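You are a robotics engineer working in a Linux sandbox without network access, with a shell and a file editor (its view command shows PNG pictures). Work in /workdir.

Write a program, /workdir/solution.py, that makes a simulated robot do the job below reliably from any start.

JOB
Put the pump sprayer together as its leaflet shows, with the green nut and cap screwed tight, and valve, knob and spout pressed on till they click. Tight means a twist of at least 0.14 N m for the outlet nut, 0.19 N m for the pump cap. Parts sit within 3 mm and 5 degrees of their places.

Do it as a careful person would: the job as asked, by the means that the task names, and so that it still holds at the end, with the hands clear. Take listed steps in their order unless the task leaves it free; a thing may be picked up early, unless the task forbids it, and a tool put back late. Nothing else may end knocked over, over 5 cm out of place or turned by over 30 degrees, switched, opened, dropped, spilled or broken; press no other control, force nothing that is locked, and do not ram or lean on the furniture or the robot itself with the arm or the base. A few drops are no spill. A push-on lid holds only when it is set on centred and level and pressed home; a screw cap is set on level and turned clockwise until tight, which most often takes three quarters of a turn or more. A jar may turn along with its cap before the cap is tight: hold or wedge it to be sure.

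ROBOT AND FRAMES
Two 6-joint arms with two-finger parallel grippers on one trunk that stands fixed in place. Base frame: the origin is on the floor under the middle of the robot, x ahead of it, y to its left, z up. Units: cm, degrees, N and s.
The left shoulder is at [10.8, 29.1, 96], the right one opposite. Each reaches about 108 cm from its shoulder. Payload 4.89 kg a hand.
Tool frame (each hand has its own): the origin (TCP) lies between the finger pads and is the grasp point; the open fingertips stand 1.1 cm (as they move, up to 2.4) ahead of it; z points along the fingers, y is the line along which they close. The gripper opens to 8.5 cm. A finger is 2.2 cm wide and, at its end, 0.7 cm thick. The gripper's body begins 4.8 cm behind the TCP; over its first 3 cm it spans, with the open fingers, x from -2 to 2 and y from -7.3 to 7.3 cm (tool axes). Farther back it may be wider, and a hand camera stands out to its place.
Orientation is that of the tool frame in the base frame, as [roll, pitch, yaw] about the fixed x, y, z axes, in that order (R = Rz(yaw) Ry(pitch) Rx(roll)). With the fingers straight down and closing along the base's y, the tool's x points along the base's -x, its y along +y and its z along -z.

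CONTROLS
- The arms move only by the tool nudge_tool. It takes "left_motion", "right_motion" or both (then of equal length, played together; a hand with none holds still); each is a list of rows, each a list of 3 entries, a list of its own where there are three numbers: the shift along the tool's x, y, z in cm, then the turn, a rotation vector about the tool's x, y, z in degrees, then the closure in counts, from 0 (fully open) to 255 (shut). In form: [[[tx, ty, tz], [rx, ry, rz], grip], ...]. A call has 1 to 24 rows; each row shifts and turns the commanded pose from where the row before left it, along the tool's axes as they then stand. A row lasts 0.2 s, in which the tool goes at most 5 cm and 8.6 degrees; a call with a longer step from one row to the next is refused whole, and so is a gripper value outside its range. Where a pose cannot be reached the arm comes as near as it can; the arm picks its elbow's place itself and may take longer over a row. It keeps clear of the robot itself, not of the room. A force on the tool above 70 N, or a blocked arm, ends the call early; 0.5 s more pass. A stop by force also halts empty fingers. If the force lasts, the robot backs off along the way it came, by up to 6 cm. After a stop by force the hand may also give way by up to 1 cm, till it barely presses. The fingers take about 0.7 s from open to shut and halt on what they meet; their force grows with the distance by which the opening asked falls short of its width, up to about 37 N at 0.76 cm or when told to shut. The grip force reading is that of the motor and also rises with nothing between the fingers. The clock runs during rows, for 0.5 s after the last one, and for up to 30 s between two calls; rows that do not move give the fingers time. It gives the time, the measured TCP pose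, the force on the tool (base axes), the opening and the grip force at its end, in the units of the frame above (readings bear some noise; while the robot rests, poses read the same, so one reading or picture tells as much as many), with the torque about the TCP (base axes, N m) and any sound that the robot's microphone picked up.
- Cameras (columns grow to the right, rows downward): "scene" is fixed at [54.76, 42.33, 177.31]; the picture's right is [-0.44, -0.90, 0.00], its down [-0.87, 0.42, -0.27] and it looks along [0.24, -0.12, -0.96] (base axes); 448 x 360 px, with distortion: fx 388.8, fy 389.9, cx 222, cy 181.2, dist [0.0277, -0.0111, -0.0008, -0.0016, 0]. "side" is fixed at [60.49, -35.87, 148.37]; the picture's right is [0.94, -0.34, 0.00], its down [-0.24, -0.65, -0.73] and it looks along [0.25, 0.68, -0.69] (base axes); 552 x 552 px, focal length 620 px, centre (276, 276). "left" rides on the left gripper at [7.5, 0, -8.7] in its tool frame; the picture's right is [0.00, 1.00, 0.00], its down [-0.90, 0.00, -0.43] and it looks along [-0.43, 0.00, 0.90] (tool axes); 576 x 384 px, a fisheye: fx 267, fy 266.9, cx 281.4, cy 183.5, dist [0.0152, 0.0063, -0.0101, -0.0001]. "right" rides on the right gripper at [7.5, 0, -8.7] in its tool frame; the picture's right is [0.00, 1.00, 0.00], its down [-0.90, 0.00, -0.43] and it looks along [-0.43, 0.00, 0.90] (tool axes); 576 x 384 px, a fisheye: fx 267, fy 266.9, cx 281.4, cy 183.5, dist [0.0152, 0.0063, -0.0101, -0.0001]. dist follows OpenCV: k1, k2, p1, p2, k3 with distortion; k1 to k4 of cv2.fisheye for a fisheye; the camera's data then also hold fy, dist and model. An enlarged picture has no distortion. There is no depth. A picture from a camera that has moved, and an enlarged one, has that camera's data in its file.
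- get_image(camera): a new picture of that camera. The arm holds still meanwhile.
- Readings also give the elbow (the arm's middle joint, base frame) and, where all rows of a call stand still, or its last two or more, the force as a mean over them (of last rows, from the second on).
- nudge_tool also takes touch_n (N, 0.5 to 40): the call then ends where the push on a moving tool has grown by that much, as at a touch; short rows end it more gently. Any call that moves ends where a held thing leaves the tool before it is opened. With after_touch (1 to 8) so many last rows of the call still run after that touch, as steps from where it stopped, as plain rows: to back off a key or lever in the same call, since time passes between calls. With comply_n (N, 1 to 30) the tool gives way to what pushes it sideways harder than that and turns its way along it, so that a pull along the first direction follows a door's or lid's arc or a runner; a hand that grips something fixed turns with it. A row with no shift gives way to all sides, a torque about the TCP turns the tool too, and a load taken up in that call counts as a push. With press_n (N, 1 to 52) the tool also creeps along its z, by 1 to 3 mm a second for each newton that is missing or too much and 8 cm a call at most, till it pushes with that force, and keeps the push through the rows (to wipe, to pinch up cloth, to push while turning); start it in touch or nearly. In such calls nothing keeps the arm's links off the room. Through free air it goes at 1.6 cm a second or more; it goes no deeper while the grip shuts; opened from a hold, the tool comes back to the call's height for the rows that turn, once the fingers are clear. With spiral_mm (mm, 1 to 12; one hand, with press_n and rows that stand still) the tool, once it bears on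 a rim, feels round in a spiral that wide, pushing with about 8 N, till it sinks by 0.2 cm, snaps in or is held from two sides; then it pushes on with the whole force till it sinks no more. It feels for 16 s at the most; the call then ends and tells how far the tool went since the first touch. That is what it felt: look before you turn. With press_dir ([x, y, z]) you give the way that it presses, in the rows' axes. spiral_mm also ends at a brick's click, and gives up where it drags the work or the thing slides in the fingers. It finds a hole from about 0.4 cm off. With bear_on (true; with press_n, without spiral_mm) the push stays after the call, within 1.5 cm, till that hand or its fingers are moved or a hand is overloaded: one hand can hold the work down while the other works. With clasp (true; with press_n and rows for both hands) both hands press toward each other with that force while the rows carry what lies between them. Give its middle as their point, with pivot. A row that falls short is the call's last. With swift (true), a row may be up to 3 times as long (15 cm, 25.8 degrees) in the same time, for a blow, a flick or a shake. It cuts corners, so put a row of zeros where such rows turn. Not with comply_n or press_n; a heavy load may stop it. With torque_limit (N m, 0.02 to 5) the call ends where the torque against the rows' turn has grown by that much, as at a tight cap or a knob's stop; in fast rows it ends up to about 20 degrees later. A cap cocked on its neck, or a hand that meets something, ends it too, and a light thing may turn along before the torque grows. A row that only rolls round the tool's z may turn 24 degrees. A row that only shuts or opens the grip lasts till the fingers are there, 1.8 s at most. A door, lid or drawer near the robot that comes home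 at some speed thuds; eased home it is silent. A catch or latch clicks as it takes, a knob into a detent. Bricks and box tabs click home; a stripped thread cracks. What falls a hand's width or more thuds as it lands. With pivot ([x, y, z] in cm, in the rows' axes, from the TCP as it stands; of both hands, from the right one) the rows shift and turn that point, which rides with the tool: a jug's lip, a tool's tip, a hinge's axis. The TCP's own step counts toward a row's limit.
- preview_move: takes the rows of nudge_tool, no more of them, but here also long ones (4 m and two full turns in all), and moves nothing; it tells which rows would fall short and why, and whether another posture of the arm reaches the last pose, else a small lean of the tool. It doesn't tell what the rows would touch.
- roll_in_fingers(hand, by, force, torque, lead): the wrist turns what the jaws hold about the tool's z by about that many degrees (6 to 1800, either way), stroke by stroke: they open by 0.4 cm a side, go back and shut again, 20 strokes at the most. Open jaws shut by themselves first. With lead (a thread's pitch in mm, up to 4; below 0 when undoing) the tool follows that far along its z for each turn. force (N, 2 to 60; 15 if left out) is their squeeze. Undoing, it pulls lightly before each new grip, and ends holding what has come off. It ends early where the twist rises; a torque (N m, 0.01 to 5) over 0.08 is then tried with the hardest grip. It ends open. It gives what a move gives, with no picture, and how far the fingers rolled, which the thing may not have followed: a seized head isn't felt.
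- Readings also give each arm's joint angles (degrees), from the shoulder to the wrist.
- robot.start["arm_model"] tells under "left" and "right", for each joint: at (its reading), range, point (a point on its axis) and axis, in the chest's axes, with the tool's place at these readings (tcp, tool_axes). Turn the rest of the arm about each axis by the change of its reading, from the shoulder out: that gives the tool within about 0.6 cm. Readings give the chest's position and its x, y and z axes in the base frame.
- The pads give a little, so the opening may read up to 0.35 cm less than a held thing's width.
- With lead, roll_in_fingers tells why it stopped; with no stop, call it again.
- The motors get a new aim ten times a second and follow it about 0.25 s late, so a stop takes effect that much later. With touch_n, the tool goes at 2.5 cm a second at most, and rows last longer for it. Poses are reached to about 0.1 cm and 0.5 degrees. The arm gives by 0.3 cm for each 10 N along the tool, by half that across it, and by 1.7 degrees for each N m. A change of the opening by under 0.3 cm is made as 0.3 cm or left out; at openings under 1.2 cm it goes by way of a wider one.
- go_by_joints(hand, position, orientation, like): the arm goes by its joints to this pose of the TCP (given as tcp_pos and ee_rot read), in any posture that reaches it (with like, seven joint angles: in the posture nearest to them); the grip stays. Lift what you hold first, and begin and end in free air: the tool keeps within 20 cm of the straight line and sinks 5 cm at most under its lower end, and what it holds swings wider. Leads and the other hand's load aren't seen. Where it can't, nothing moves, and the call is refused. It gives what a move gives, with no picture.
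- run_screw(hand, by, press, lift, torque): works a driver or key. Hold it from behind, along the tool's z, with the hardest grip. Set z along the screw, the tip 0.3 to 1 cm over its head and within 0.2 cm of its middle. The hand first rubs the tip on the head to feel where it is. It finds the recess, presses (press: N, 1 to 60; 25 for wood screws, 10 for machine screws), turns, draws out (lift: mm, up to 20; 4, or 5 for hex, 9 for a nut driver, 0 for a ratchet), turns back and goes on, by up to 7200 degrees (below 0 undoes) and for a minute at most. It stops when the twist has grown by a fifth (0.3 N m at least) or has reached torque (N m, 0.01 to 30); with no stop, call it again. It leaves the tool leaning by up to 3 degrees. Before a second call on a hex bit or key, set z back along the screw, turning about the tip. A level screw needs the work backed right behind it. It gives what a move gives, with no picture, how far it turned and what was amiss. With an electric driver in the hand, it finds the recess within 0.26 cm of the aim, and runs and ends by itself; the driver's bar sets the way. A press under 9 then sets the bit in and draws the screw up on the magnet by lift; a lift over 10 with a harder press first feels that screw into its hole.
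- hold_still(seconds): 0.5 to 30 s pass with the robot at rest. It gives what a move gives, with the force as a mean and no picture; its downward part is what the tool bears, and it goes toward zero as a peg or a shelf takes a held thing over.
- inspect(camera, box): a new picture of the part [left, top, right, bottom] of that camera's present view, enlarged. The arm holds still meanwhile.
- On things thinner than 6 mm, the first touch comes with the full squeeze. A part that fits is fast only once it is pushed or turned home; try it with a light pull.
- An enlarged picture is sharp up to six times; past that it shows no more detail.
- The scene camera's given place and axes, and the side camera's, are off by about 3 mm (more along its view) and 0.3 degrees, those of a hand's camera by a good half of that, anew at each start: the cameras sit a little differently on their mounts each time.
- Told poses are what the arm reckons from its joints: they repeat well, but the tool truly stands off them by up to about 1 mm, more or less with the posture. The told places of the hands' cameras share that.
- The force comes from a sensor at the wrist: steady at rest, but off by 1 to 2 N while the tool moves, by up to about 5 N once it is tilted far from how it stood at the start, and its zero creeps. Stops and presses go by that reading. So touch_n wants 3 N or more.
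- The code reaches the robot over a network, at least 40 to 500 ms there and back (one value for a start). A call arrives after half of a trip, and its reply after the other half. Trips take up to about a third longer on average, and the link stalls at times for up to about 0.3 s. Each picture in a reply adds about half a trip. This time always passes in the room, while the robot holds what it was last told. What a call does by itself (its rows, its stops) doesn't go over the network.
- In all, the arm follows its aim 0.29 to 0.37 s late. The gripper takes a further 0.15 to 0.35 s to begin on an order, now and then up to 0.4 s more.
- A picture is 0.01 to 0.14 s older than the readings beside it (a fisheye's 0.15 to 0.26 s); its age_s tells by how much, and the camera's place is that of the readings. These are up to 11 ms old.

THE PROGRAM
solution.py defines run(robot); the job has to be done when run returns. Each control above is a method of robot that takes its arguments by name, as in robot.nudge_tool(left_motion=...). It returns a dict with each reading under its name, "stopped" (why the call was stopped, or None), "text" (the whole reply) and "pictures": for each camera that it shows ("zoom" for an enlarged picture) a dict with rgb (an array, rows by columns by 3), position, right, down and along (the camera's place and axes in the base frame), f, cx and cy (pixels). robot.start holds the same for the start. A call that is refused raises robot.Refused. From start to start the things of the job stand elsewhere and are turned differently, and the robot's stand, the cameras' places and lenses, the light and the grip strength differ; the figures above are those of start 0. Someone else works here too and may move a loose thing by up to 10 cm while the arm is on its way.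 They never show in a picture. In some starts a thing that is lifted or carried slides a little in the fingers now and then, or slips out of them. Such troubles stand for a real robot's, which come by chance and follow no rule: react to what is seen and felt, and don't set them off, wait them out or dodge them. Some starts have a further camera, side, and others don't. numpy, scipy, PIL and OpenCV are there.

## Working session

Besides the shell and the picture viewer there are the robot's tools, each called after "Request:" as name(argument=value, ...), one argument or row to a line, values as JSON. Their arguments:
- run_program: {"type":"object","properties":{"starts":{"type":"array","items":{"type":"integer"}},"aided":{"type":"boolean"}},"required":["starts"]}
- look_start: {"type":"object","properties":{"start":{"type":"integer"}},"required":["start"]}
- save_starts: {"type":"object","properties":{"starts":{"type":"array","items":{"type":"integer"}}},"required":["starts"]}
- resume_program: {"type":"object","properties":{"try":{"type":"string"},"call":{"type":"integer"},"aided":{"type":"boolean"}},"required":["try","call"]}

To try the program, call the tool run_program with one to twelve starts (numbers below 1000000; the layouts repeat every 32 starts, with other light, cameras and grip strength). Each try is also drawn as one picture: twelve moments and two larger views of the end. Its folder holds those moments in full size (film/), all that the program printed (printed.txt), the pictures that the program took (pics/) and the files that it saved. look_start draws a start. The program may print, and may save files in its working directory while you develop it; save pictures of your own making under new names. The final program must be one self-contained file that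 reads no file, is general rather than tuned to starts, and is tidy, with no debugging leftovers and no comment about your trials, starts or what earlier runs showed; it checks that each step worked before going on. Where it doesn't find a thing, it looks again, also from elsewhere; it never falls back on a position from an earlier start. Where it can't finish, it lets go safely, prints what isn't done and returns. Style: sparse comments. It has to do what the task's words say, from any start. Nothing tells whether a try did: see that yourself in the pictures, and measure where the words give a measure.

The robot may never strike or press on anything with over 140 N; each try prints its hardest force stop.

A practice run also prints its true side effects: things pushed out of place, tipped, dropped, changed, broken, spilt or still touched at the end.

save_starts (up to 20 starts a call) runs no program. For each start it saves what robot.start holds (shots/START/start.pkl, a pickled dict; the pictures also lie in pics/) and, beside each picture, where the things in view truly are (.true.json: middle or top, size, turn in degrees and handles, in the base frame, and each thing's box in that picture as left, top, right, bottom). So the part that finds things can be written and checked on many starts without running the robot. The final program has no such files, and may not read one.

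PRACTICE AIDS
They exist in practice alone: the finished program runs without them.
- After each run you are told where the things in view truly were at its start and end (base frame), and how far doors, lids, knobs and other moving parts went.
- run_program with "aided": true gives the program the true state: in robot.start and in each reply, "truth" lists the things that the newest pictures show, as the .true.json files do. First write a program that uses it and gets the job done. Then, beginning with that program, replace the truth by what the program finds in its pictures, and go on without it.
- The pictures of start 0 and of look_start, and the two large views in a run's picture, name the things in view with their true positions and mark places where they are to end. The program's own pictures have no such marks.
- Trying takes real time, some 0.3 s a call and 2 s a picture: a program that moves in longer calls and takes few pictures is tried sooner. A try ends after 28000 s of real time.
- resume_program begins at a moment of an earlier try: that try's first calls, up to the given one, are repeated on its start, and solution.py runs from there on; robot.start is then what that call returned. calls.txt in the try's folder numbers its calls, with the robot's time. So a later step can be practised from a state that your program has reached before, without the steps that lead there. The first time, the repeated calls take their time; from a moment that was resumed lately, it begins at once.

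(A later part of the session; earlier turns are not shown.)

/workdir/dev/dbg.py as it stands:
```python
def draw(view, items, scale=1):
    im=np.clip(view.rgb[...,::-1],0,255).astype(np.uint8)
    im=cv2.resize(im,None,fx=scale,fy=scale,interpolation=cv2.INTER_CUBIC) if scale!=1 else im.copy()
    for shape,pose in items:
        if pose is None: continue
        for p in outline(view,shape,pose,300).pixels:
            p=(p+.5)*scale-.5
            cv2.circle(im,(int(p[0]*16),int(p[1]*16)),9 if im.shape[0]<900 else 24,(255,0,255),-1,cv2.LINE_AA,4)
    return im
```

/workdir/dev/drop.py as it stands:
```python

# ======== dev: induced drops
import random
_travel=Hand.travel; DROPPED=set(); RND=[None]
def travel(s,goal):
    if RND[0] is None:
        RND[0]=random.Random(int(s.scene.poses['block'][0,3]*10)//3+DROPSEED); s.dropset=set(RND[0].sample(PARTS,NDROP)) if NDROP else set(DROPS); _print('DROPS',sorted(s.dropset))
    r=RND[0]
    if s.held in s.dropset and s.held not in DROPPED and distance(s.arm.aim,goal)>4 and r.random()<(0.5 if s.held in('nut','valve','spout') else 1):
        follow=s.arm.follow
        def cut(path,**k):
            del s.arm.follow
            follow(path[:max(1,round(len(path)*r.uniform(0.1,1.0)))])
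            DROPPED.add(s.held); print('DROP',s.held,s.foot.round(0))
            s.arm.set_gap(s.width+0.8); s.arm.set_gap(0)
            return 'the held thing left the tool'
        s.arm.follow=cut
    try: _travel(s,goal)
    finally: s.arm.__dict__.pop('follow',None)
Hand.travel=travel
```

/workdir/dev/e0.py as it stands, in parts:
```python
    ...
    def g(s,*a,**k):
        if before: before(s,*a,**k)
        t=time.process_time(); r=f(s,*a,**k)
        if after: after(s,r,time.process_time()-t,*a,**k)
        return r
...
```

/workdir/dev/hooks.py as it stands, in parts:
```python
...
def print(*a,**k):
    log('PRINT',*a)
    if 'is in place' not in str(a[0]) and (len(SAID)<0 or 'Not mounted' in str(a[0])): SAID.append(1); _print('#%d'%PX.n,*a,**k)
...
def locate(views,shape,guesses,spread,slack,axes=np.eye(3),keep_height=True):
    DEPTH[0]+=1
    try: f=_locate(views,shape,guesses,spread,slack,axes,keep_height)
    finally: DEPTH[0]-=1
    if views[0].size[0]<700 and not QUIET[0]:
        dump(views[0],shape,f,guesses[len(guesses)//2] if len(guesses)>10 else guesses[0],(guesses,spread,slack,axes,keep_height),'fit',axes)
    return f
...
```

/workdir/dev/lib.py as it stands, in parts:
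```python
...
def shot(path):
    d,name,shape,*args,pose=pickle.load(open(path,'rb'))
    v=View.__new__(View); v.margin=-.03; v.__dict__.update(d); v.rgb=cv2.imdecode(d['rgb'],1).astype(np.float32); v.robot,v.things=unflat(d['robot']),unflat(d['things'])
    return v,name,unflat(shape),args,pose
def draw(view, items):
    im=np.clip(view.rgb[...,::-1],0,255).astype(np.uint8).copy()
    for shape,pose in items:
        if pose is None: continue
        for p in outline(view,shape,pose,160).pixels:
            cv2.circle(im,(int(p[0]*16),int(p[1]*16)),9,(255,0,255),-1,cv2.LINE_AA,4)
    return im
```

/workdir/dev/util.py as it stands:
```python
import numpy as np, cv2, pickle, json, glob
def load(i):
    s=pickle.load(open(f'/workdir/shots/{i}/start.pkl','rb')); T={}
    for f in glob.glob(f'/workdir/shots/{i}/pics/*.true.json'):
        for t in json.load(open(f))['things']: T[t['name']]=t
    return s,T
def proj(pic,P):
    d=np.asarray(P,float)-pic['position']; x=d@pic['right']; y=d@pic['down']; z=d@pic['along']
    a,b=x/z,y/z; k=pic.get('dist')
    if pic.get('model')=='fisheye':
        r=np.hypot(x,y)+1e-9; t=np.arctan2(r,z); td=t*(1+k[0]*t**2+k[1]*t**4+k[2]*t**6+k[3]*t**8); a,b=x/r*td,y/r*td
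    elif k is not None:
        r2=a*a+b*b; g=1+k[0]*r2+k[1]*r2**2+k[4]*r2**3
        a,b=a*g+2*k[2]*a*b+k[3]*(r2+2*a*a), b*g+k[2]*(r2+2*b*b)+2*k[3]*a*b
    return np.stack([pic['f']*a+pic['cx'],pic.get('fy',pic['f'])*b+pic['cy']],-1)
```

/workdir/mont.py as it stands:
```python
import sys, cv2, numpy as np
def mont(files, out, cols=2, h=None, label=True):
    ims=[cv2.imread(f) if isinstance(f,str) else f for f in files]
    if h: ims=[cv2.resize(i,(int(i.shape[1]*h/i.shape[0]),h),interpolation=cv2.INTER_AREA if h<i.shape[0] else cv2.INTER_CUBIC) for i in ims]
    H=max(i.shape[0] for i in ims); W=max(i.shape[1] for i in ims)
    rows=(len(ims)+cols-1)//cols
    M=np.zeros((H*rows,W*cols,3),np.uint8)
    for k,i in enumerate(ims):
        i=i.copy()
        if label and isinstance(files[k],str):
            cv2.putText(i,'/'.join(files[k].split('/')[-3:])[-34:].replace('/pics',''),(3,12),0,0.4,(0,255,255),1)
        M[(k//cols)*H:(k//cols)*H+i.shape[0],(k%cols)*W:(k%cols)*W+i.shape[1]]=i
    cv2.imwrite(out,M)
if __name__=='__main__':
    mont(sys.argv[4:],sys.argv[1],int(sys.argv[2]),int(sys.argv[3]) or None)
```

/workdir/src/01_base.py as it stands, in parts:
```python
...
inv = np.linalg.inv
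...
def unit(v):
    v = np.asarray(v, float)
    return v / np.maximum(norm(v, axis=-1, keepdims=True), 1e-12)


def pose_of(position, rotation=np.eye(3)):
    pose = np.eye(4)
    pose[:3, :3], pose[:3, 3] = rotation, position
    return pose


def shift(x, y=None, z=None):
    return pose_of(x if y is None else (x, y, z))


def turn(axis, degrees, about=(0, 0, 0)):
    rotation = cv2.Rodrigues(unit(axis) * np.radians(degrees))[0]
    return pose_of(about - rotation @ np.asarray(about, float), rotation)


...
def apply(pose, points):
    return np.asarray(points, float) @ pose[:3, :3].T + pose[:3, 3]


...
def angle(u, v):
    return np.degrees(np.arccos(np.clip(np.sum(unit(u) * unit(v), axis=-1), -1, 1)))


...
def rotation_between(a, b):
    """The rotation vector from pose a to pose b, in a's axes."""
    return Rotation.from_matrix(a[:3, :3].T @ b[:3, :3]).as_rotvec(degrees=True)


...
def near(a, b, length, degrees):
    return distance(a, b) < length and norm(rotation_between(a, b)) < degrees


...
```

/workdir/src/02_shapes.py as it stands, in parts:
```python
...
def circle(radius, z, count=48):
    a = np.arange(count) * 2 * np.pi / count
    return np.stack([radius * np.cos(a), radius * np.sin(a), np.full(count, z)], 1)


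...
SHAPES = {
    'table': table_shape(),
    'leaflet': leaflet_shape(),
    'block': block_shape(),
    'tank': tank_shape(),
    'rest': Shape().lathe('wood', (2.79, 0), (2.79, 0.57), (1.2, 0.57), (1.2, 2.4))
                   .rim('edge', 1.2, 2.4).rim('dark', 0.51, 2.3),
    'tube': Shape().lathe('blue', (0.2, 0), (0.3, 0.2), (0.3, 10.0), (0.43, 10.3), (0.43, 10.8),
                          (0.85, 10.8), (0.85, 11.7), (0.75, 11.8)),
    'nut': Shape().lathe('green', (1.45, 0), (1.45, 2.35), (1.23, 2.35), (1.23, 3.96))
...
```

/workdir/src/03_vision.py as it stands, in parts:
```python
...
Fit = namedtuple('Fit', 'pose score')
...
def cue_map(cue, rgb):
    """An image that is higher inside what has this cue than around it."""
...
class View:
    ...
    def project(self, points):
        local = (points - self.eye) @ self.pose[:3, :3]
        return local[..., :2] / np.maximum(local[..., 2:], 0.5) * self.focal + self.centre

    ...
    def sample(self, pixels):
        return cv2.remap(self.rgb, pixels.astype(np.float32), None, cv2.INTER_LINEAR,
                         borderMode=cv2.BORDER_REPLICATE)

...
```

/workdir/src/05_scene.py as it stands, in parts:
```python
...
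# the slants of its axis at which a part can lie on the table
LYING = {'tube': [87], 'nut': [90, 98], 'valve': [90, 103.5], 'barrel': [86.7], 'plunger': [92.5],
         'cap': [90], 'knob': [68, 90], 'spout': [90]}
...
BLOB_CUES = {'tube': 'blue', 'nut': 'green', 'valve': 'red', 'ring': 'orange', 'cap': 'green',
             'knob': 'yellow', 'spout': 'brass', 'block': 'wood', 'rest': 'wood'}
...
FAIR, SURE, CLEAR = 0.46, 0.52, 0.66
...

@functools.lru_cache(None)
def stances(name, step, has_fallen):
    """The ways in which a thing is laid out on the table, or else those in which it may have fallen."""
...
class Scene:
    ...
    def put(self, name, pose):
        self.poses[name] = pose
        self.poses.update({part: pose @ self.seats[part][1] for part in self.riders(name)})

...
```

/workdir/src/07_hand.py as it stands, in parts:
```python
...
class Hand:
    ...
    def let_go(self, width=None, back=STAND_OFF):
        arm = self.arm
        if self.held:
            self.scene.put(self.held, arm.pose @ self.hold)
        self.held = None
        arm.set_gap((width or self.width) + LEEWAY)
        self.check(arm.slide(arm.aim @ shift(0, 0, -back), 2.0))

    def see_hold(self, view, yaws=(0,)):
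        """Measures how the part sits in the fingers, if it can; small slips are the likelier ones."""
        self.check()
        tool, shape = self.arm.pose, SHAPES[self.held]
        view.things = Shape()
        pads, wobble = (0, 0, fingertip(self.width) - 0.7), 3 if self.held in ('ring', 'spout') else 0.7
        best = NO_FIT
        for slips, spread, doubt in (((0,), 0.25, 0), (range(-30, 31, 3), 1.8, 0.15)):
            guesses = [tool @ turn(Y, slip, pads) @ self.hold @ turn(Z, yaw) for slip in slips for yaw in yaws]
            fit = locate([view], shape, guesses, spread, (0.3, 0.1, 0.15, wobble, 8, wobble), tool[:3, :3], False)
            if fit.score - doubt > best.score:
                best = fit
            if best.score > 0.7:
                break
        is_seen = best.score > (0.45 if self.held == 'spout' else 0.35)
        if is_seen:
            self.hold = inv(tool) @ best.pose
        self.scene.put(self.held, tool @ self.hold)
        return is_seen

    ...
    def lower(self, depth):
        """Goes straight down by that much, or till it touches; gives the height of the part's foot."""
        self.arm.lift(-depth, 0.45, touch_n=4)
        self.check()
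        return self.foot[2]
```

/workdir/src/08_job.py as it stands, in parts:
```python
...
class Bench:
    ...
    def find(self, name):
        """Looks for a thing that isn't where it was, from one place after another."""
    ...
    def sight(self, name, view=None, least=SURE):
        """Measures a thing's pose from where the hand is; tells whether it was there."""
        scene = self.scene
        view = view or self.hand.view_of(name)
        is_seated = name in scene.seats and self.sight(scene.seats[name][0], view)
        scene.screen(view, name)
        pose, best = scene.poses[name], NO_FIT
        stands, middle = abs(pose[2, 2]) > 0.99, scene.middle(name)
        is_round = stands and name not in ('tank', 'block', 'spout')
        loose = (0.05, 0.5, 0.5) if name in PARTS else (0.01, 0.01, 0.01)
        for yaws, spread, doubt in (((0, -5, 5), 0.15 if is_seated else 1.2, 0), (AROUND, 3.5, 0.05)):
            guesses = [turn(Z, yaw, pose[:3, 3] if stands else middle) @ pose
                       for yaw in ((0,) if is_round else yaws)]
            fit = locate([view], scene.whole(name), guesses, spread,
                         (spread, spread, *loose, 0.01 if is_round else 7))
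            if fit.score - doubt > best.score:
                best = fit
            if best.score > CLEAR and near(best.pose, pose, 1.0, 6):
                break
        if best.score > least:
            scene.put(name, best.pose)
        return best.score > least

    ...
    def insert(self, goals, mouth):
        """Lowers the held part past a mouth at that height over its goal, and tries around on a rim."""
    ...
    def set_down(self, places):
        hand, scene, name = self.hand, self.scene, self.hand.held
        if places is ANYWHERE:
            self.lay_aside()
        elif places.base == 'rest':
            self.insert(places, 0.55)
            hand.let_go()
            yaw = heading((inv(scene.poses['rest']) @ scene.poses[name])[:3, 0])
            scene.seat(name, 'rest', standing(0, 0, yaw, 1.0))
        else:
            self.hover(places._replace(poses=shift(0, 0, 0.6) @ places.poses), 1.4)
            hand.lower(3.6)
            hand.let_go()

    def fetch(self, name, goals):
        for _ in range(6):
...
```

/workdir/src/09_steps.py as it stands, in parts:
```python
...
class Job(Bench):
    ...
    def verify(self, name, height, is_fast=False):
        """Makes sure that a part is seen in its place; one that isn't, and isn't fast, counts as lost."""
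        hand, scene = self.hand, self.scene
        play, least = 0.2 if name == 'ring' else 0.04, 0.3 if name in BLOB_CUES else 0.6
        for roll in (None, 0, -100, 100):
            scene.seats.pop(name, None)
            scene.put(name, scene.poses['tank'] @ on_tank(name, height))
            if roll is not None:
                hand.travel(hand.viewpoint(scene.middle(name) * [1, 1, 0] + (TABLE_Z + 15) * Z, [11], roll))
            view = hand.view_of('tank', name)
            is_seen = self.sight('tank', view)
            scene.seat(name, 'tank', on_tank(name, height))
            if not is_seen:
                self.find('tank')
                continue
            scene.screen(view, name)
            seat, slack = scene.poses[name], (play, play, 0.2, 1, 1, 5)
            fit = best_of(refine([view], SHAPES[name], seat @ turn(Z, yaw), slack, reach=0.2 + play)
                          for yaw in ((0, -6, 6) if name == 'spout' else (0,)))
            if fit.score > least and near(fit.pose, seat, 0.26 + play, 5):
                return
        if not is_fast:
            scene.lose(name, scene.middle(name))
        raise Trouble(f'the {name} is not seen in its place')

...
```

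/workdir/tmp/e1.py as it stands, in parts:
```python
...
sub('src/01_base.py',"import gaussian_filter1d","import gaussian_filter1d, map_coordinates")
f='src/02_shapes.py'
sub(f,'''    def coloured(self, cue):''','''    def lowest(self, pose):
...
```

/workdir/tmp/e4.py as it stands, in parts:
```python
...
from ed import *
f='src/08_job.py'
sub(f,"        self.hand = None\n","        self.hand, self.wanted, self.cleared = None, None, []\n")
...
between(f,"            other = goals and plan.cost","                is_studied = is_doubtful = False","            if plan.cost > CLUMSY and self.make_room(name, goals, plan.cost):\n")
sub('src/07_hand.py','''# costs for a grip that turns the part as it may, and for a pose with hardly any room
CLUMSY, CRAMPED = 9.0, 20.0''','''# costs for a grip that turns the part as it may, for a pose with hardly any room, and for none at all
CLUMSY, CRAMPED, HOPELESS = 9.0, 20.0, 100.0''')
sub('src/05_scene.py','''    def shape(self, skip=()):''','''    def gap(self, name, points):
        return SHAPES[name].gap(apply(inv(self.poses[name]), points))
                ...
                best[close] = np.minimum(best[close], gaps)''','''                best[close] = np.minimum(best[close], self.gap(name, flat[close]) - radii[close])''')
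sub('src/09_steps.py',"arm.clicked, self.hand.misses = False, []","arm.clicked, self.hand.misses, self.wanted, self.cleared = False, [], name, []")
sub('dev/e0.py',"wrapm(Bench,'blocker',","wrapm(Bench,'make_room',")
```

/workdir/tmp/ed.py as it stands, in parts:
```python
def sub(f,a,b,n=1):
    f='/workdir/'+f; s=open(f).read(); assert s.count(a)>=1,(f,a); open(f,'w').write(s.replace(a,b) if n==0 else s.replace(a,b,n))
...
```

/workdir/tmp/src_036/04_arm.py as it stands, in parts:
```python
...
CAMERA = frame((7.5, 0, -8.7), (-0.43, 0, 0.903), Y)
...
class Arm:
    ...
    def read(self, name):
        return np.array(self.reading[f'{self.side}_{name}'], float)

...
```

View /workdir/tmp/m.png

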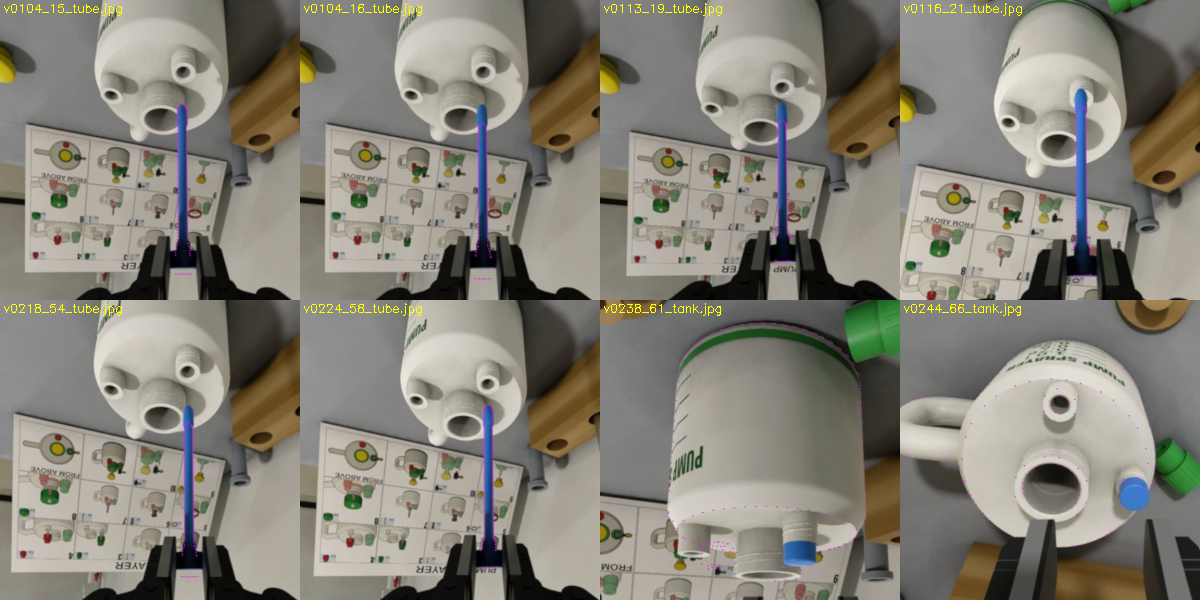

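```bash
cd /workdir && cat > tmp/z.py <<'EOF'
exec(open('/workdir/dev/lib.py').read())
ims=[]
for f in sys.argv[2:]:
    v,name,shape,args,pose=shot(f)
    for p in (args[0][len(args[0])//2],pose):
        im=draw(v,[(shape,p)]); px=v.project(apply(pose,shape.corners)); lo=np.maximum(px.min(0)-25,0).astype(int); hi=(px.max(0)+25).astype(int)
        c=im[lo[1]:hi[1],lo[0]:hi[0]]; k=800/c.shape[0]; ims.append(cv2.resize(c,None,fx=k,fy=k,interpolation=cv2.INTER_CUBIC)[:798])
    c=(cue_map(BLOB_CUES.get(name,'edge'),v.rgb)[lo[1]:hi[1],lo[0]:hi[0],[0,0,0]]*255).clip(0,255).astype(np.uint8); ims.append(cv2.resize(c,None,fx=k,fy=k)[:798])
cv2.imwrite(sys.argv[1],np.hstack(ims))
EOF
python3 tmp/z.py tmp/m.png runs/042_start39/v0104_15_tube.pkl runs/042_start39/v0113_19_tube.pkl
```

```text
(no output)
```

View /workdir/tmp/m.png

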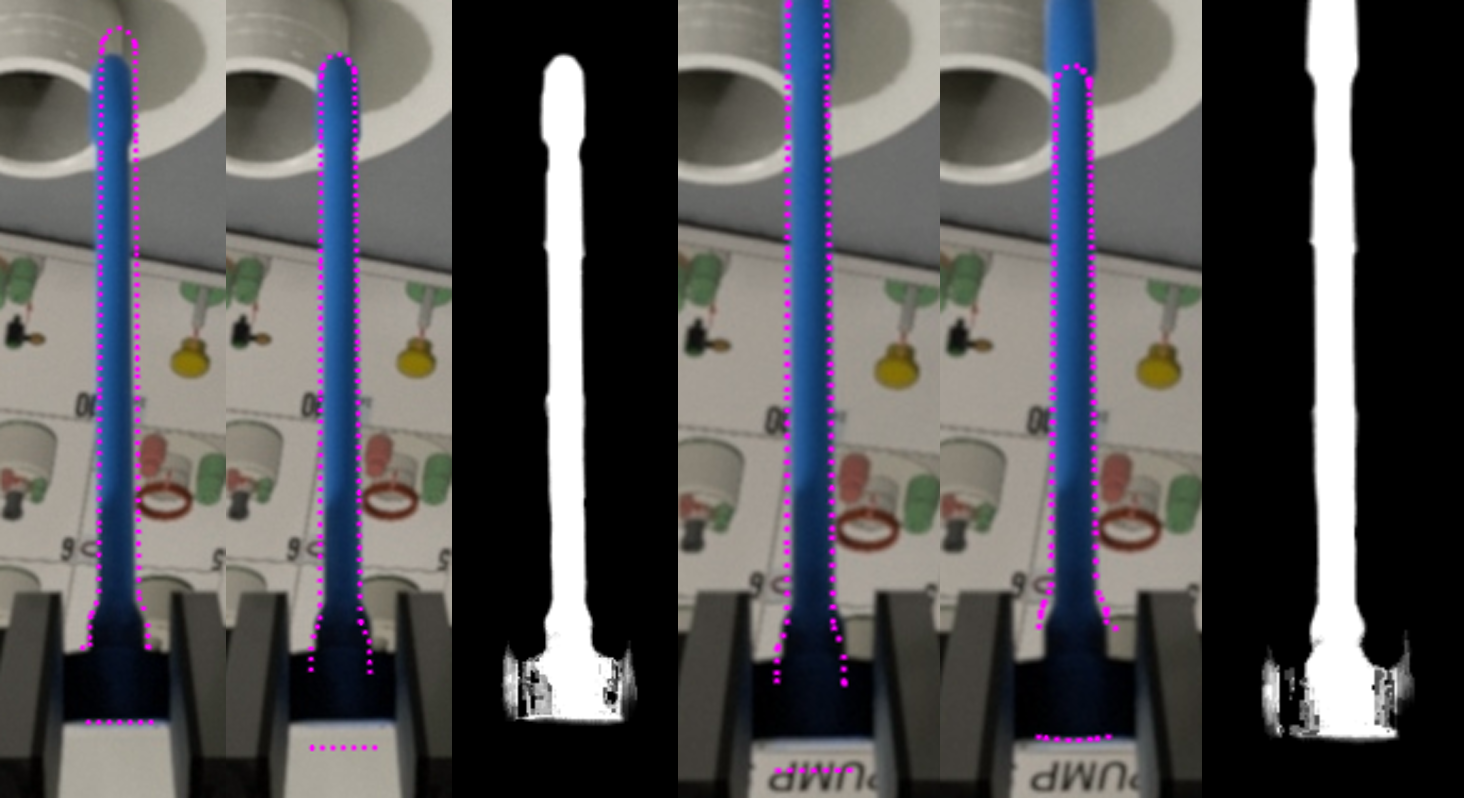

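```bash
cd /workdir && cat > tmp/prof.py <<'EOF'
exec(open('/workdir/dev/lib.py').read())
ims=[]
L=float(sys.argv[2]); W=float(sys.argv[3]); K=int(1400/(L+1.2))
for f in sys.argv[4:]:
    v,name,shape,args,pose=shot(f)
    ax=pose[:3,2]; mid=apply(pose,shape.middle); side=unit(np.cross(ax,mid-v.eye))
    hs=np.arange(-0.6,L+0.6,1/K); rs=np.arange(-W,W,1/K)
    pts=pose[:3,3]+hs[None,:,None]*ax+rs[:,None,None]*side
    im=np.clip(v.sample(v.project(pts))[...,::-1]*1.5,0,255).astype(np.uint8).copy()
    for cue,p in SHAPES[name].hulls:
        for q in (p[0],p[48]):
            for s in (-1,1): cv2.circle(im,(int((q[2]+0.6)*K),int((W+s*q[0])*K)),2,(255,0,255),-1)
    for h in range(int(L)+1): cv2.line(im,(int((h+.6)*K),0),(int((h+.6)*K),8),(0,255,255),1)
    cv2.putText(im,'%d'%angle(ax,mid-v.eye),(2,25),0,.5,(0,255,255)); ims.append(im)
    if name=='tube':
        c=cue_map('blue',v.sample(v.project(pts)))[...,0]; print((c.sum(0)/K/2)[int(.6*K)::K//2].round(2))
cv2.imwrite(sys.argv[1],np.vstack(ims))
EOF
python3 tmp/prof.py tmp/m.png 11.8 1.0 runs/042_start39/v0176_4[567]_tube.pkl runs/042_start39/v0202_51_tube.pkl runs/042_start39/v0210_52_tube.pkl
```

```text
[0.24 0.42 0.44 0.43 0.35 0.35 0.35 0.35 0.34 0.35 0.35 0.34 0.33 0.34 0.34 0.33 0.33 0.34 0.33 0.34 0.39 0.53 0.84 0.86 0.77 0.  ]
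[0.32 0.43 0.45 0.46 0.39 0.38 0.36 0.36 0.35 0.35 0.36 0.35 0.35 0.36 0.35 0.32 0.32 0.32 0.31 0.31 0.31 0.57 0.87 0.86 0.78 0.  ]
[0.12 0.43 0.44 0.44 0.36 0.37 0.35 0.33 0.32 0.31 0.32 0.31 0.31 0.3  0.3  0.3  0.3  0.29 0.29 0.29 0.27 0.   0.   0.   0.   0.  ]
[0.36 0.39 0.4  0.38 0.32 0.3  0.3  0.3  0.3  0.3  0.29 0.28 0.28 0.28 0.28 0.27 0.27 0.27 0.27 0.29 0.68 0.99 0.96 0.92 0.86 0.6 ]
[0.   0.33 0.4  0.42 0.4  0.34 0.34 0.33 0.33 0.33 0.33 0.33 0.32 0.32 0.32 0.32 0.32 0.32 0.31 0.31 0.32 0.46 0.88 0.87 0.67 0.  ]
```

View /workdir/tmp/m.png

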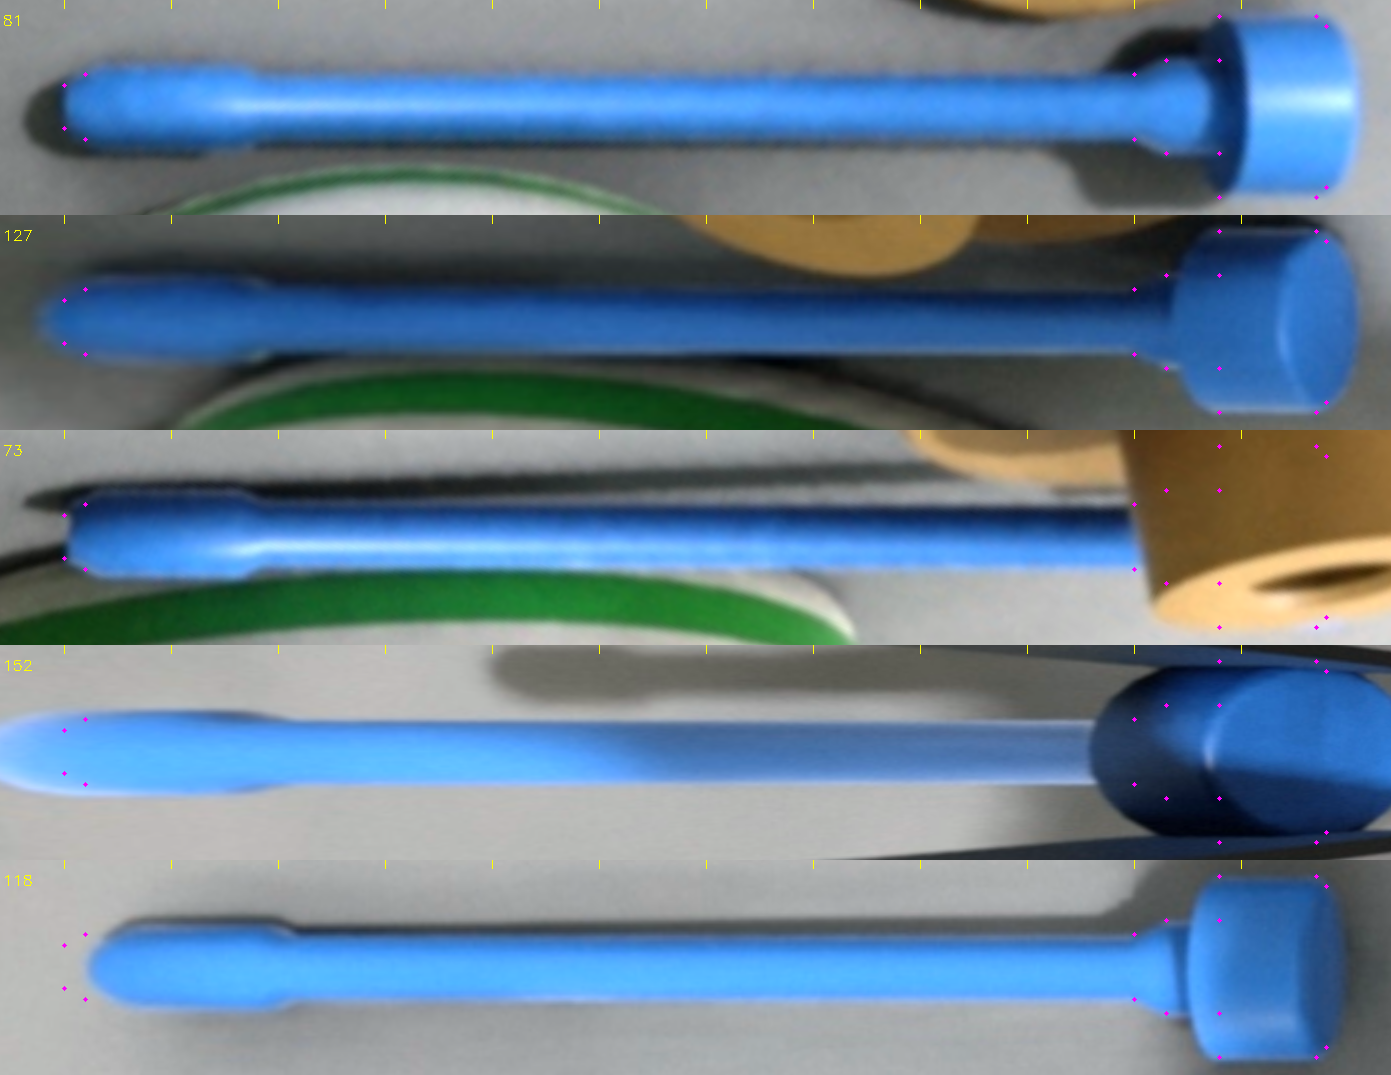

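```bash
cd /workdir && cat > tmp/e5.py <<'EOF'
import sys; sys.path.insert(0,'tmp')
from ed import *
sub('src/02_shapes.py','''(0.2, 0), (0.3, 0.2), (0.3, 10.0), (0.43, 10.3), (0.43, 10.8),
                          (0.85, 10.8), (0.85, 11.7), (0.75, 11.8)),''','''(0.24, 0), (0.39, 0.25), (0.39, 1.6), (0.3, 1.8), (0.3, 10.0),
                          (0.43, 10.3), (0.43, 10.8), (0.85, 10.8), (0.85, 11.7), (0.75, 11.8)),''')
f='src/05_scene.py'
sub(f,"'tube': [87]","'tube': [87.5]")
sub(f,'''@functools.lru_cache(None)
def tumbles(''','''def settled(name, pose):
    """The pose that a part takes when it is let go just over the table."""
    stance = min(stances(name, 1, False) + stances(name, 1, True), key=lambda stance:
                 angle(stance[:3, 2], pose[:3, 2]) + (name == 'spout') * angle(stance[:3, 0], pose[:3, 0]))
    return shift(apply(pose, SHAPES[name].middle) * [1, 1, 0]) @ stance


@functools.lru_cache(None)
def tumbles(''')
f='src/08_job.py'
sub(f,'''            hand.lower(3.6)
            hand.let_go()
''','''            hand.lower(3.6)
            hand.let_go()
            scene.put(name, settled(name, scene.poses[name]))
''')
sub(f,'''            if fit.score - doubt > best.score:
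                best = fit
            if best.score > CLEAR and near''','''            if fit.score and name == 'tank' and not near(fit.pose, pose, 99, 60):
                fit = Fit(fit.pose, fit.score - 0.1)
            if fit.score - doubt > best.score:
                best = fit
            if best.score > CLEAR and near''')
f='src/09_steps.py'
sub(f,'''            if not is_seen:
                self.find('tank')
                continue
''','''            if not is_seen:
                if roll is not None:
                    self.find('tank')
                continue
''')
EOF
python3 tmp/e5.py; cat > tmp/h1.py <<'EOF'
exec(open('/workdir/dev/lib.py').read())
# replay in-hand fits
for f in sys.argv[1:]:
    v,name,shape,(guesses,spread,slack,axes,kh),pose=shot(f)
    if kh or len(guesses)!=1: continue
    shape=SHAPES[name]; g=guesses[0]; tool=v.told@inv(CAMERA); tool=pose_of(tool[:3,3],axes); pads=(0,0,1.6)
    hold=inv(tool)@g; out=[]
    for slips,spread in (((0,),.25),((0,-1.5,1.5,-3,3),.2),(range(-30,31,3),1.8)):
        fit=locate([v],shape,[tool@turn(Y,s,pads)@hold for s in slips],spread,slack,axes,False)
        out.append('%.2f foot %s r %5.1f'%(fit.score,(fit.pose-g)[:3,3].round(2),(g[:3,:3]@rotation_between(g,fit.pose)@axes)[1]) if fit.score else 'none')
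    print(f[5:-4],'slant %.0f'%angle(hold[:3,2],-Z),' | '.join(out))
EOF
python3 tmp/h1.py runs/042_start39/v0{104_15,113_18,218_53}_tube.pkl runs/035_start{5,11}/v00*_tube.pkl runs/034_start0/v00*tube.pkl runs/040_start{36,42,44}/v00*tube.pkl runs/040_start{36,40}/v0[34]*plunger.pkl 2>&1 | grep -v Error | cut -c1-190 | head -30
```

```text
042_start39/v0104_15_tube slant 50 0.65 foot [ 0.2  -0.04  0.49] r  -0.4 | 0.76 foot [ 0.75  0.2  -0.03] r  -5.0 | 0.83 foot [ 0.76  0.2  -0.04] r  -2.5
042_start39/v0113_18_tube slant 49 0.68 foot [ 0.12  0.06 -0.11] r  -1.7 | 0.74 foot [ 0.4   0.19 -0.41] r  -3.1 | 0.74 foot [ 0.4   0.19 -0.41] r  -3.1
042_start39/v0218_53_tube slant 50 0.66 foot [0.28 0.01 0.37] r  -1.5 | 0.76 foot [ 0.7   0.24 -0.04] r  -4.7 | 0.85 foot [ 0.72  0.24 -0.05] r  -2.1
035_start5/v0036_07_tube slant 15 0.90 foot [-0.01 -0.04  0.  ] r   0.1 | 0.90 foot [-0.01 -0.04  0.  ] r   0.1 | 0.90 foot [-0.01 -0.04  0.  ] r   0.1
035_start11/v0036_07_tube slant 15 0.85 foot [ 0.01  0.02 -0.02] r  -0.1 | 0.85 foot [ 0.02  0.02 -0.05] r   0.1 | 0.85 foot [ 0.01  0.02 -0.02] r  -0.1
Traceback (most recent call last):
  File "/workdir/tmp/h1.py", line 4, in <module>
    v,name,shape,(guesses,spread,slack,axes,kh),pose=shot(f)
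                                                     ~~~~^^^
  File "<string>", line 20, in shot
```

```bash
cd /workdir && python3 - <<'EOF'
import sys; sys.path.insert(0,'tmp')
from ed import *
sub('src/07_hand.py',"(((0,), 0.25, 0), (range(-30, 31, 3), 1.8, 0.15))","(((0, -1.5, 1.5, -3, 3), 0.22, 0), (range(-30, 31, 3), 1.8, 0.15))")
EOF
cat > tmp/dropcfg.py <<'EOF'

DROPSEED=3; NDROP=4; DROPS=[]
EOF
./build.sh dev/hooks.py dev/e0.py tmp/dropcfg.py dev/drop.py
```

```text
2325 solution.py
```

Request:
run_program(
  starts=[65,66,67,70,71,73,77,79],
  aided=true,
)

```text
start 65: the program ran to its end; ended at 454 s after 300 calls; force stops 0; side effects: none; picture: runs/043_start65/film.png
truly, at the start (base frame, cm): sprayer tank middle [81.9, 31.2, 78.5], turned -176.0 degrees; suction tube middle [72.3, 44.9, 79.1], turned -64.0 degrees; sealing ring middle [61.2, 9.1, 72.4], turned 44.0 degrees; pump barrel middle [78.8, 53.6, 76.9], turned -47.0 degrees; pump plunger middle [78.2, 47.7, 80.0], turned -64.0 degrees; outlet nut middle [79.4, -2.3, 73.4], turned -157.0 degrees; safety valve middle [57.7, 35.9, 73.2], turned 19.0 degrees; pump cap middle [83.7, 19.4, 73.5], turned 163.0 degrees; pump knob middle [59.6, 18.4, 73.5], turned -111.0 degrees; spray spout middle [66.6, -1.2, 72.9], turned -151.0 degrees; spout rest middle [67.2, 19.3, 73.2], turned -90.0 degrees; parts block middle [77.9, 47.6, 75.7], turned -64.0 degrees
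truly, at the end (base frame, cm): sprayer tank middle [82.2, 31.9, 78.5], turned -180.0 degrees; suction tube middle [89.8, 32.0, 79.1], turned -110.0 degrees; sealing ring middle [84.4, 32.1, 84.6], turned 64.0 degrees; pump barrel middle [78.8, 53.6, 76.9], turned -47.0 degrees; pump plunger middle [78.2, 47.7, 80.0], turned -64.0 degrees; outlet nut middle [89.8, 31.9, 84.7], turned 93.0 degrees; safety valve middle [85.1, 36.5, 84.4], turned -112.0 degrees; pump cap middle [83.7, 19.4, 73.5], turned 163.0 degrees; pump knob middle [59.6, 18.4, 73.5], turned -111.0 degrees; spray spout middle [66.6, -1.2, 72.9], turned -151.0 degrees
DROPS ['barrel', 'nut', 'ring', 'spout']
#296 Not mounted: ring, barrel, plunger, cap, knob, spout. The reason: the ring is not to be found.
real cpu 45

start 66: the program ran to its end; ended at 1050 s after 519 calls; force stops 0; side effects: none; picture: runs/043_start66/film.png
truly, at the start (base frame, cm): sprayer tank middle [74.7, 37.8, 78.5], turned -97.0 degrees; suction tube middle [63.2, 55.0, 79.1], turned -90.0 degrees; sealing ring middle [77.0, 10.2, 72.4], turned -95.0 degrees; pump barrel middle [65.4, 63.2, 76.9], turned -178.0 degrees; pump plunger middle [69.7, 55.0, 80.0], turned -90.0 degrees; outlet nut middle [56.9, 19.8, 73.4], turned 48.0 degrees; safety valve middle [88.2, 39.6, 73.2], turned 89.0 degrees; pump cap middle [71.2, 21.5, 73.5], turned -100.0 degrees; pump knob middle [84.7, 21.9, 73.5], turned -77.0 degrees; spray spout middle [65.2, 5.3, 72.9], turned 39.0 degrees; spout rest middle [62.2, 29.3, 73.2], turned -90.0 degrees; parts block middle [69.5, 55.0, 75.7], turned -90.0 degrees
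truly, at the end (base frame, cm): sprayer tank middle [74.9, 37.7, 78.5], turned -96.0 degrees; suction tube middle [75.6, 45.3, 79.1], turned -89.0 degrees; sealing ring middle [75.0, 40.6, 84.5], turned -45.0 degrees; pump barrel middle [75.2, 40.7, 81.9], turned 133.0 degrees; pump plunger middle [69.7, 55.0, 80.0], turned -90.0 degrees; outlet nut middle [75.6, 45.2, 84.7], turned 161.0 degrees; safety valve middle [70.6, 41.1, 84.4], turned 167.0 degrees; pump cap middle [71.2, 21.5, 73.5], turned -100.0 degrees; pump knob middle [84.7, 21.9, 73.5], turned -77.0 degrees; spray spout middle [65.2, 5.3, 72.9], turned 39.0 degrees; sprayer leaflet middle [101.6, 36.2, 85.3], turned -92.0 degrees
DROPS ['cap', 'knob', 'ring', 'valve']
#519 Not mounted: DEV LIMIT
real cpu 366

start 67: the program ran to its end; ended at 2251 s after 964 calls; force stops 0; side effects: ps barrel on the floor; picture: runs/043_start67/film.png
truly, at the start (base frame, cm): sprayer tank middle [80.7, 30.5, 78.5], turned -35.0 degrees; suction tube middle [79.8, 46.2, 79.1], turned -83.0 degrees; sealing ring middle [64.8, 29.3, 72.4], turned -8.0 degrees; pump barrel middle [62.6, 37.8, 76.9], turned 131.0 degrees; pump plunger middle [86.3, 47.0, 80.0], turned -83.0 degrees; outlet nut middle [83.4, 9.5, 73.4], turned -68.0 degrees; safety valve middle [85.2, 0.4, 73.2], turned -161.0 degrees; pump cap middle [66.1, 4.9, 73.5], turned -134.0 degrees; pump knob middle [65.5, -3.3, 73.5], turned 126.0 degrees; spray spout middle [74.7, 5.7, 72.9], turned -67.0 degrees
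truly, at the end (base frame, cm): sprayer tank middle [78.7, 27.5, 78.5], turned -31.0 degrees; suction tube middle [72.1, 31.4, 79.1], turned -159.0 degrees; sealing ring middle [76.1, 29.0, 82.8], turned -50.0 degrees; pump barrel middle [44.4, 48.9, 1.8], turned 79.0 degrees; pump plunger middle [64.9, 41.1, 72.9], turned 174.0 degrees; outlet nut middle [72.1, 31.4, 84.7], turned -140.0 degrees; safety valve middle [73.7, 25.1, 84.4], turned -122.0 degrees; pump cap middle [66.1, 4.9, 73.5], turned -134.0 degrees; pump knob middle [65.5, -3.3, 73.5], turned 126.0 degrees; spray spout middle [74.7, 5.7, 72.9], turned -67.0 degrees; sprayer leaflet middle [109.9, 14.5, 85.3], turned -85.0 degrees; parts block middle [86.0, 47.0, 75.7], turned -83.0 degrees; spout rest middle [72.2, 19.3, 73.2], turned -90.0 degrees
truly, parts that move: brown carton right top flap turns from 90 (shut) to 0 (open) degrees: -0 at the start, -0 to -0 on the way, -0 at the end
DROPS ['knob', 'nut', 'plunger', 'ring']
#964 Not mounted: DEV LIMIT
real cpu 810

start 70: the program ran to its end; ended at 632 s after 395 calls; force stops 0; side effects: none; picture: runs/043_start70/film.png
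truly, at the start (base frame, cm): sprayer tank middle [75.7, 30.5, 78.5], turned -35.0 degrees; suction tube middle [74.2, 49.8, 79.1], turned -108.0 degrees; sealing ring middle [58.6, 31.2, 72.4], turned 93.0 degrees; pump barrel middle [59.6, 26.0, 76.9], turned 23.0 degrees; pump plunger middle [80.4, 47.8, 80.0], turned -108.0 degrees; outlet nut middle [70.8, -2.6, 73.4], turned -116.0 degrees; safety valve middle [85.7, 4.7, 73.2], turned 4.0 degrees; pump cap middle [64.3, 9.7, 73.5], turned 20.0 degrees; pump knob middle [89.9, 13.2, 73.5], turned 77.0 degrees; spray spout middle [60.0, 36.0, 72.9], turned 67.0 degrees; spout rest middle [67.2, 19.3, 73.2], turned -90.0 degrees; parts block middle [80.2, 47.8, 75.7], turned -108.0 degrees
truly, at the end (base frame, cm): sprayer tank middle [75.9, 31.0, 78.5], turned -31.0 degrees; suction tube middle [69.3, 35.0, 79.1], turned -176.0 degrees; sealing ring middle [72.8, 32.5, 84.6], turned 102.0 degrees; pump barrel middle [59.6, 26.0, 76.9], turned 23.0 degrees; pump plunger middle [80.4, 47.8, 80.0], turned -108.0 degrees; outlet nut middle [69.4, 35.0, 84.7], turned -55.0 degrees; safety valve middle [70.9, 28.7, 84.4], turned -22.0 degrees; pump cap middle [64.1, 9.5, 73.5], turned 20.0 degrees; pump knob middle [89.9, 13.2, 73.5], turned 77.0 degrees; spray spout middle [60.0, 36.0, 72.9], turned 67.0 degrees
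DROPS ['ring', 'spout', 'tube', 'valve']
#391 Not mounted: ring, barrel, plunger, cap, knob, spout. The reason: the ring is not to be found.
real cpu 81

start 71: the program ran to its end; ended at 1189 s after 655 calls; force stops 0; side effects: none; picture: runs/043_start71/film.png
truly, at the start (base frame, cm): sprayer tank middle [82.5, 33.4, 78.5], turned -2.0 degrees; suction tube middle [69.2, 47.4, 79.1], turned -94.0 degrees; sealing ring middle [94.8, 4.4, 72.4], turned 3.0 degrees; pump barrel middle [93.1, 51.0, 76.9], turned 144.0 degrees; pump plunger middle [75.6, 46.9, 80.0], turned -94.0 degrees; outlet nut middle [68.1, 32.3, 73.4], turned 51.0 degrees; safety valve middle [64.2, 12.3, 73.2], turned -89.0 degrees; pump cap middle [76.7, -3.1, 73.5], turned -101.0 degrees; pump knob middle [89.2, 11.8, 73.5], turned -116.0 degrees; spray spout middle [72.2, 3.9, 72.9], turned 9.0 degrees; parts block middle [75.4, 46.9, 75.7], turned -94.0 degrees; spout rest middle [72.2, 19.3, 73.2], turned -90.0 degrees
truly, at the end (base frame, cm): sprayer tank middle [82.8, 34.2, 78.5], turned 1.0 degrees; suction tube middle [75.3, 34.2, 79.1], turned 152.0 degrees; sealing ring middle [80.0, 34.1, 82.8], turned 0.0 degrees; pump barrel middle [79.8, 34.2, 80.9], turned 157.0 degrees; pump plunger middle [79.8, 34.2, 83.6], turned -111.0 degrees; outlet nut middle [75.2, 34.1, 84.7], turned 25.0 degrees; safety valve middle [79.9, 29.6, 84.4], turned 125.0 degrees; pump cap middle [79.8, 34.2, 84.8], turned -78.0 degrees; pump knob middle [113.1, -17.3, 73.8], turned 48.0 degrees; spray spout middle [72.2, 3.9, 72.9], turned 9.0 degrees
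DROPS ['barrel', 'knob', 'nut', 'tube']
#651 Not mounted: knob, spout. The reason: the knob is not to be found.
real cpu 140

start 73: the program ran to its end; ended at 934 s after 602 calls; force stops 0; side effects: none; picture: runs/043_start73/film.png
truly, at the start (base frame, cm): sprayer tank middle [80.4, 34.0, 78.5], turned -41.0 degrees; suction tube middle [63.0, 51.4, 79.1], turned -73.0 degrees; sealing ring middle [88.7, 4.7, 72.4], turned -7.0 degrees; pump barrel middle [87.5, 54.3, 76.9], turned -110.0 degrees; pump plunger middle [69.2, 53.3, 80.0], turned -73.0 degrees; outlet nut middle [66.6, 16.1, 73.4], turned 39.0 degrees; safety valve middle [59.6, 26.7, 73.2], turned -89.0 degrees; pump cap middle [72.6, 5.4, 73.5], turned 100.0 degrees; pump knob middle [78.6, 17.7, 73.5], turned 165.0 degrees; spray spout middle [56.7, 35.0, 72.9], turned -61.0 degrees; parts block middle [69.0, 53.2, 75.7], turned -73.0 degrees; spout rest middle [67.2, 24.3, 73.2], turned -90.0 degrees
truly, at the end (base frame, cm): sprayer tank middle [80.5, 33.7, 78.5], turned -45.0 degrees; suction tube middle [75.1, 39.2, 79.1], turned -152.0 degrees; sealing ring middle [78.4, 35.9, 82.8], turned 34.0 degrees; pump barrel middle [78.3, 35.8, 80.9], turned -102.0 degrees; pump plunger middle [78.3, 35.8, 83.6], turned -90.0 degrees; outlet nut middle [75.2, 39.1, 84.7], turned 107.0 degrees; safety valve middle [75.1, 32.6, 84.4], turned 88.0 degrees; pump cap middle [78.4, 35.9, 84.9], turned 0.0 degrees; pump knob middle [78.3, 35.8, 90.6], turned 180.0 degrees; spray spout middle [74.2, 40.1, 87.4], turned -45.0 degrees
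DROPS ['cap', 'ring', 'tube', 'valve']
real cpu 98

start 77: the program ran to its end; ended at 1159 s after 431 calls; force stops 0; side effects: none; picture: runs/043_start77/film.png
truly, at the start (base frame, cm): sprayer tank middle [84.5, 27.1, 78.5], turned -94.0 degrees; suction tube middle [71.8, 50.3, 79.1], turned -92.0 degrees; sealing ring middle [67.1, 8.8, 72.4], turned -175.0 degrees; pump barrel middle [70.6, 55.6, 76.9], turned -111.0 degrees; pump plunger middle [78.3, 50.0, 80.0], turned -92.0 degrees; outlet nut middle [91.1, 11.3, 73.4], turned -84.0 degrees; safety valve middle [94.0, 2.6, 73.2], turned -148.0 degrees; pump cap middle [62.7, 37.6, 73.5], turned -96.0 degrees; pump knob middle [78.0, 10.3, 73.5], turned 109.0 degrees; spray spout middle [63.1, 23.9, 72.9], turned 24.0 degrees; spout rest middle [72.2, 24.3, 73.2], turned -90.0 degrees; parts block middle [78.1, 50.0, 75.7], turned -92.0 degrees
truly, at the end (base frame, cm): sprayer tank middle [84.6, 27.1, 78.5], turned -94.0 degrees; suction tube middle [85.1, 34.7, 79.1], turned -16.0 degrees; sealing ring middle [66.4, 10.7, 72.4], turned -174.0 degrees; pump barrel middle [70.6, 55.6, 76.9], turned -111.0 degrees; pump plunger middle [78.3, 50.0, 80.0], turned -92.0 degrees; outlet nut middle [91.2, 56.5, 73.4], turned 120.0 degrees; safety valve middle [94.0, 2.6, 73.2], turned -148.0 degrees; pump cap middle [63.1, 29.1, 73.5], turned -70.0 degrees; pump knob middle [78.0, 10.3, 73.5], turned 109.0 degrees; spray spout middle [62.5, 22.5, 72.9], turned 28.0 degrees
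DROPS ['cap', 'knob', 'nut', 'tube']
#428 Not mounted: nut, valve, ring, barrel, plunger, cap, knob, spout. The reason: there is no room to take the nut.
real cpu 558

start 79: the program ran to its end; ended at 1106 s after 657 calls; force stops 0; side effects: none; picture: runs/043_start79/film.png
truly, at the start (base frame, cm): sprayer tank middle [73.9, 35.4, 78.5], turned 3.0 degrees; suction tube middle [62.4, 48.9, 79.1], turned -88.0 degrees; sealing ring middle [78.5, 18.9, 72.4], turned -157.0 degrees; pump barrel middle [74.8, 56.5, 76.9], turned 25.0 degrees; pump plunger middle [68.9, 49.1, 80.0], turned -88.0 degrees; outlet nut middle [87.4, 7.5, 73.4], turned 63.0 degrees; safety valve middle [59.2, 20.5, 73.2], turned 147.0 degrees; pump cap middle [62.2, 11.8, 73.5], turned -39.0 degrees; pump knob middle [76.5, 8.0, 73.5], turned -155.0 degrees; spray spout middle [75.7, 22.1, 72.7], turned 40.0 degrees; spout rest middle [67.2, 24.3, 73.2], turned -90.0 degrees; parts block middle [68.7, 49.1, 75.7], turned -88.0 degrees
truly, at the end (base frame, cm): sprayer tank middle [74.2, 35.2, 78.5], turned -5.0 degrees; suction tube middle [66.6, 35.9, 79.1], turned -133.0 degrees; sealing ring middle [71.2, 35.4, 82.8], turned 115.0 degrees; pump barrel middle [71.2, 35.5, 80.9], turned -21.0 degrees; pump plunger middle [71.2, 35.4, 83.6], turned -115.0 degrees; outlet nut middle [66.6, 35.9, 84.7], turned 99.0 degrees; safety valve middle [70.8, 30.9, 84.4], turned -160.0 degrees; pump cap middle [71.2, 35.5, 84.9], turned 44.0 degrees; pump knob middle [71.2, 35.4, 90.6], turned -135.0 degrees; spray spout middle [65.3, 36.0, 87.4], turned -5.0 degrees
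DROPS ['cap', 'ring', 'tube', 'valve']
real cpu 283
```

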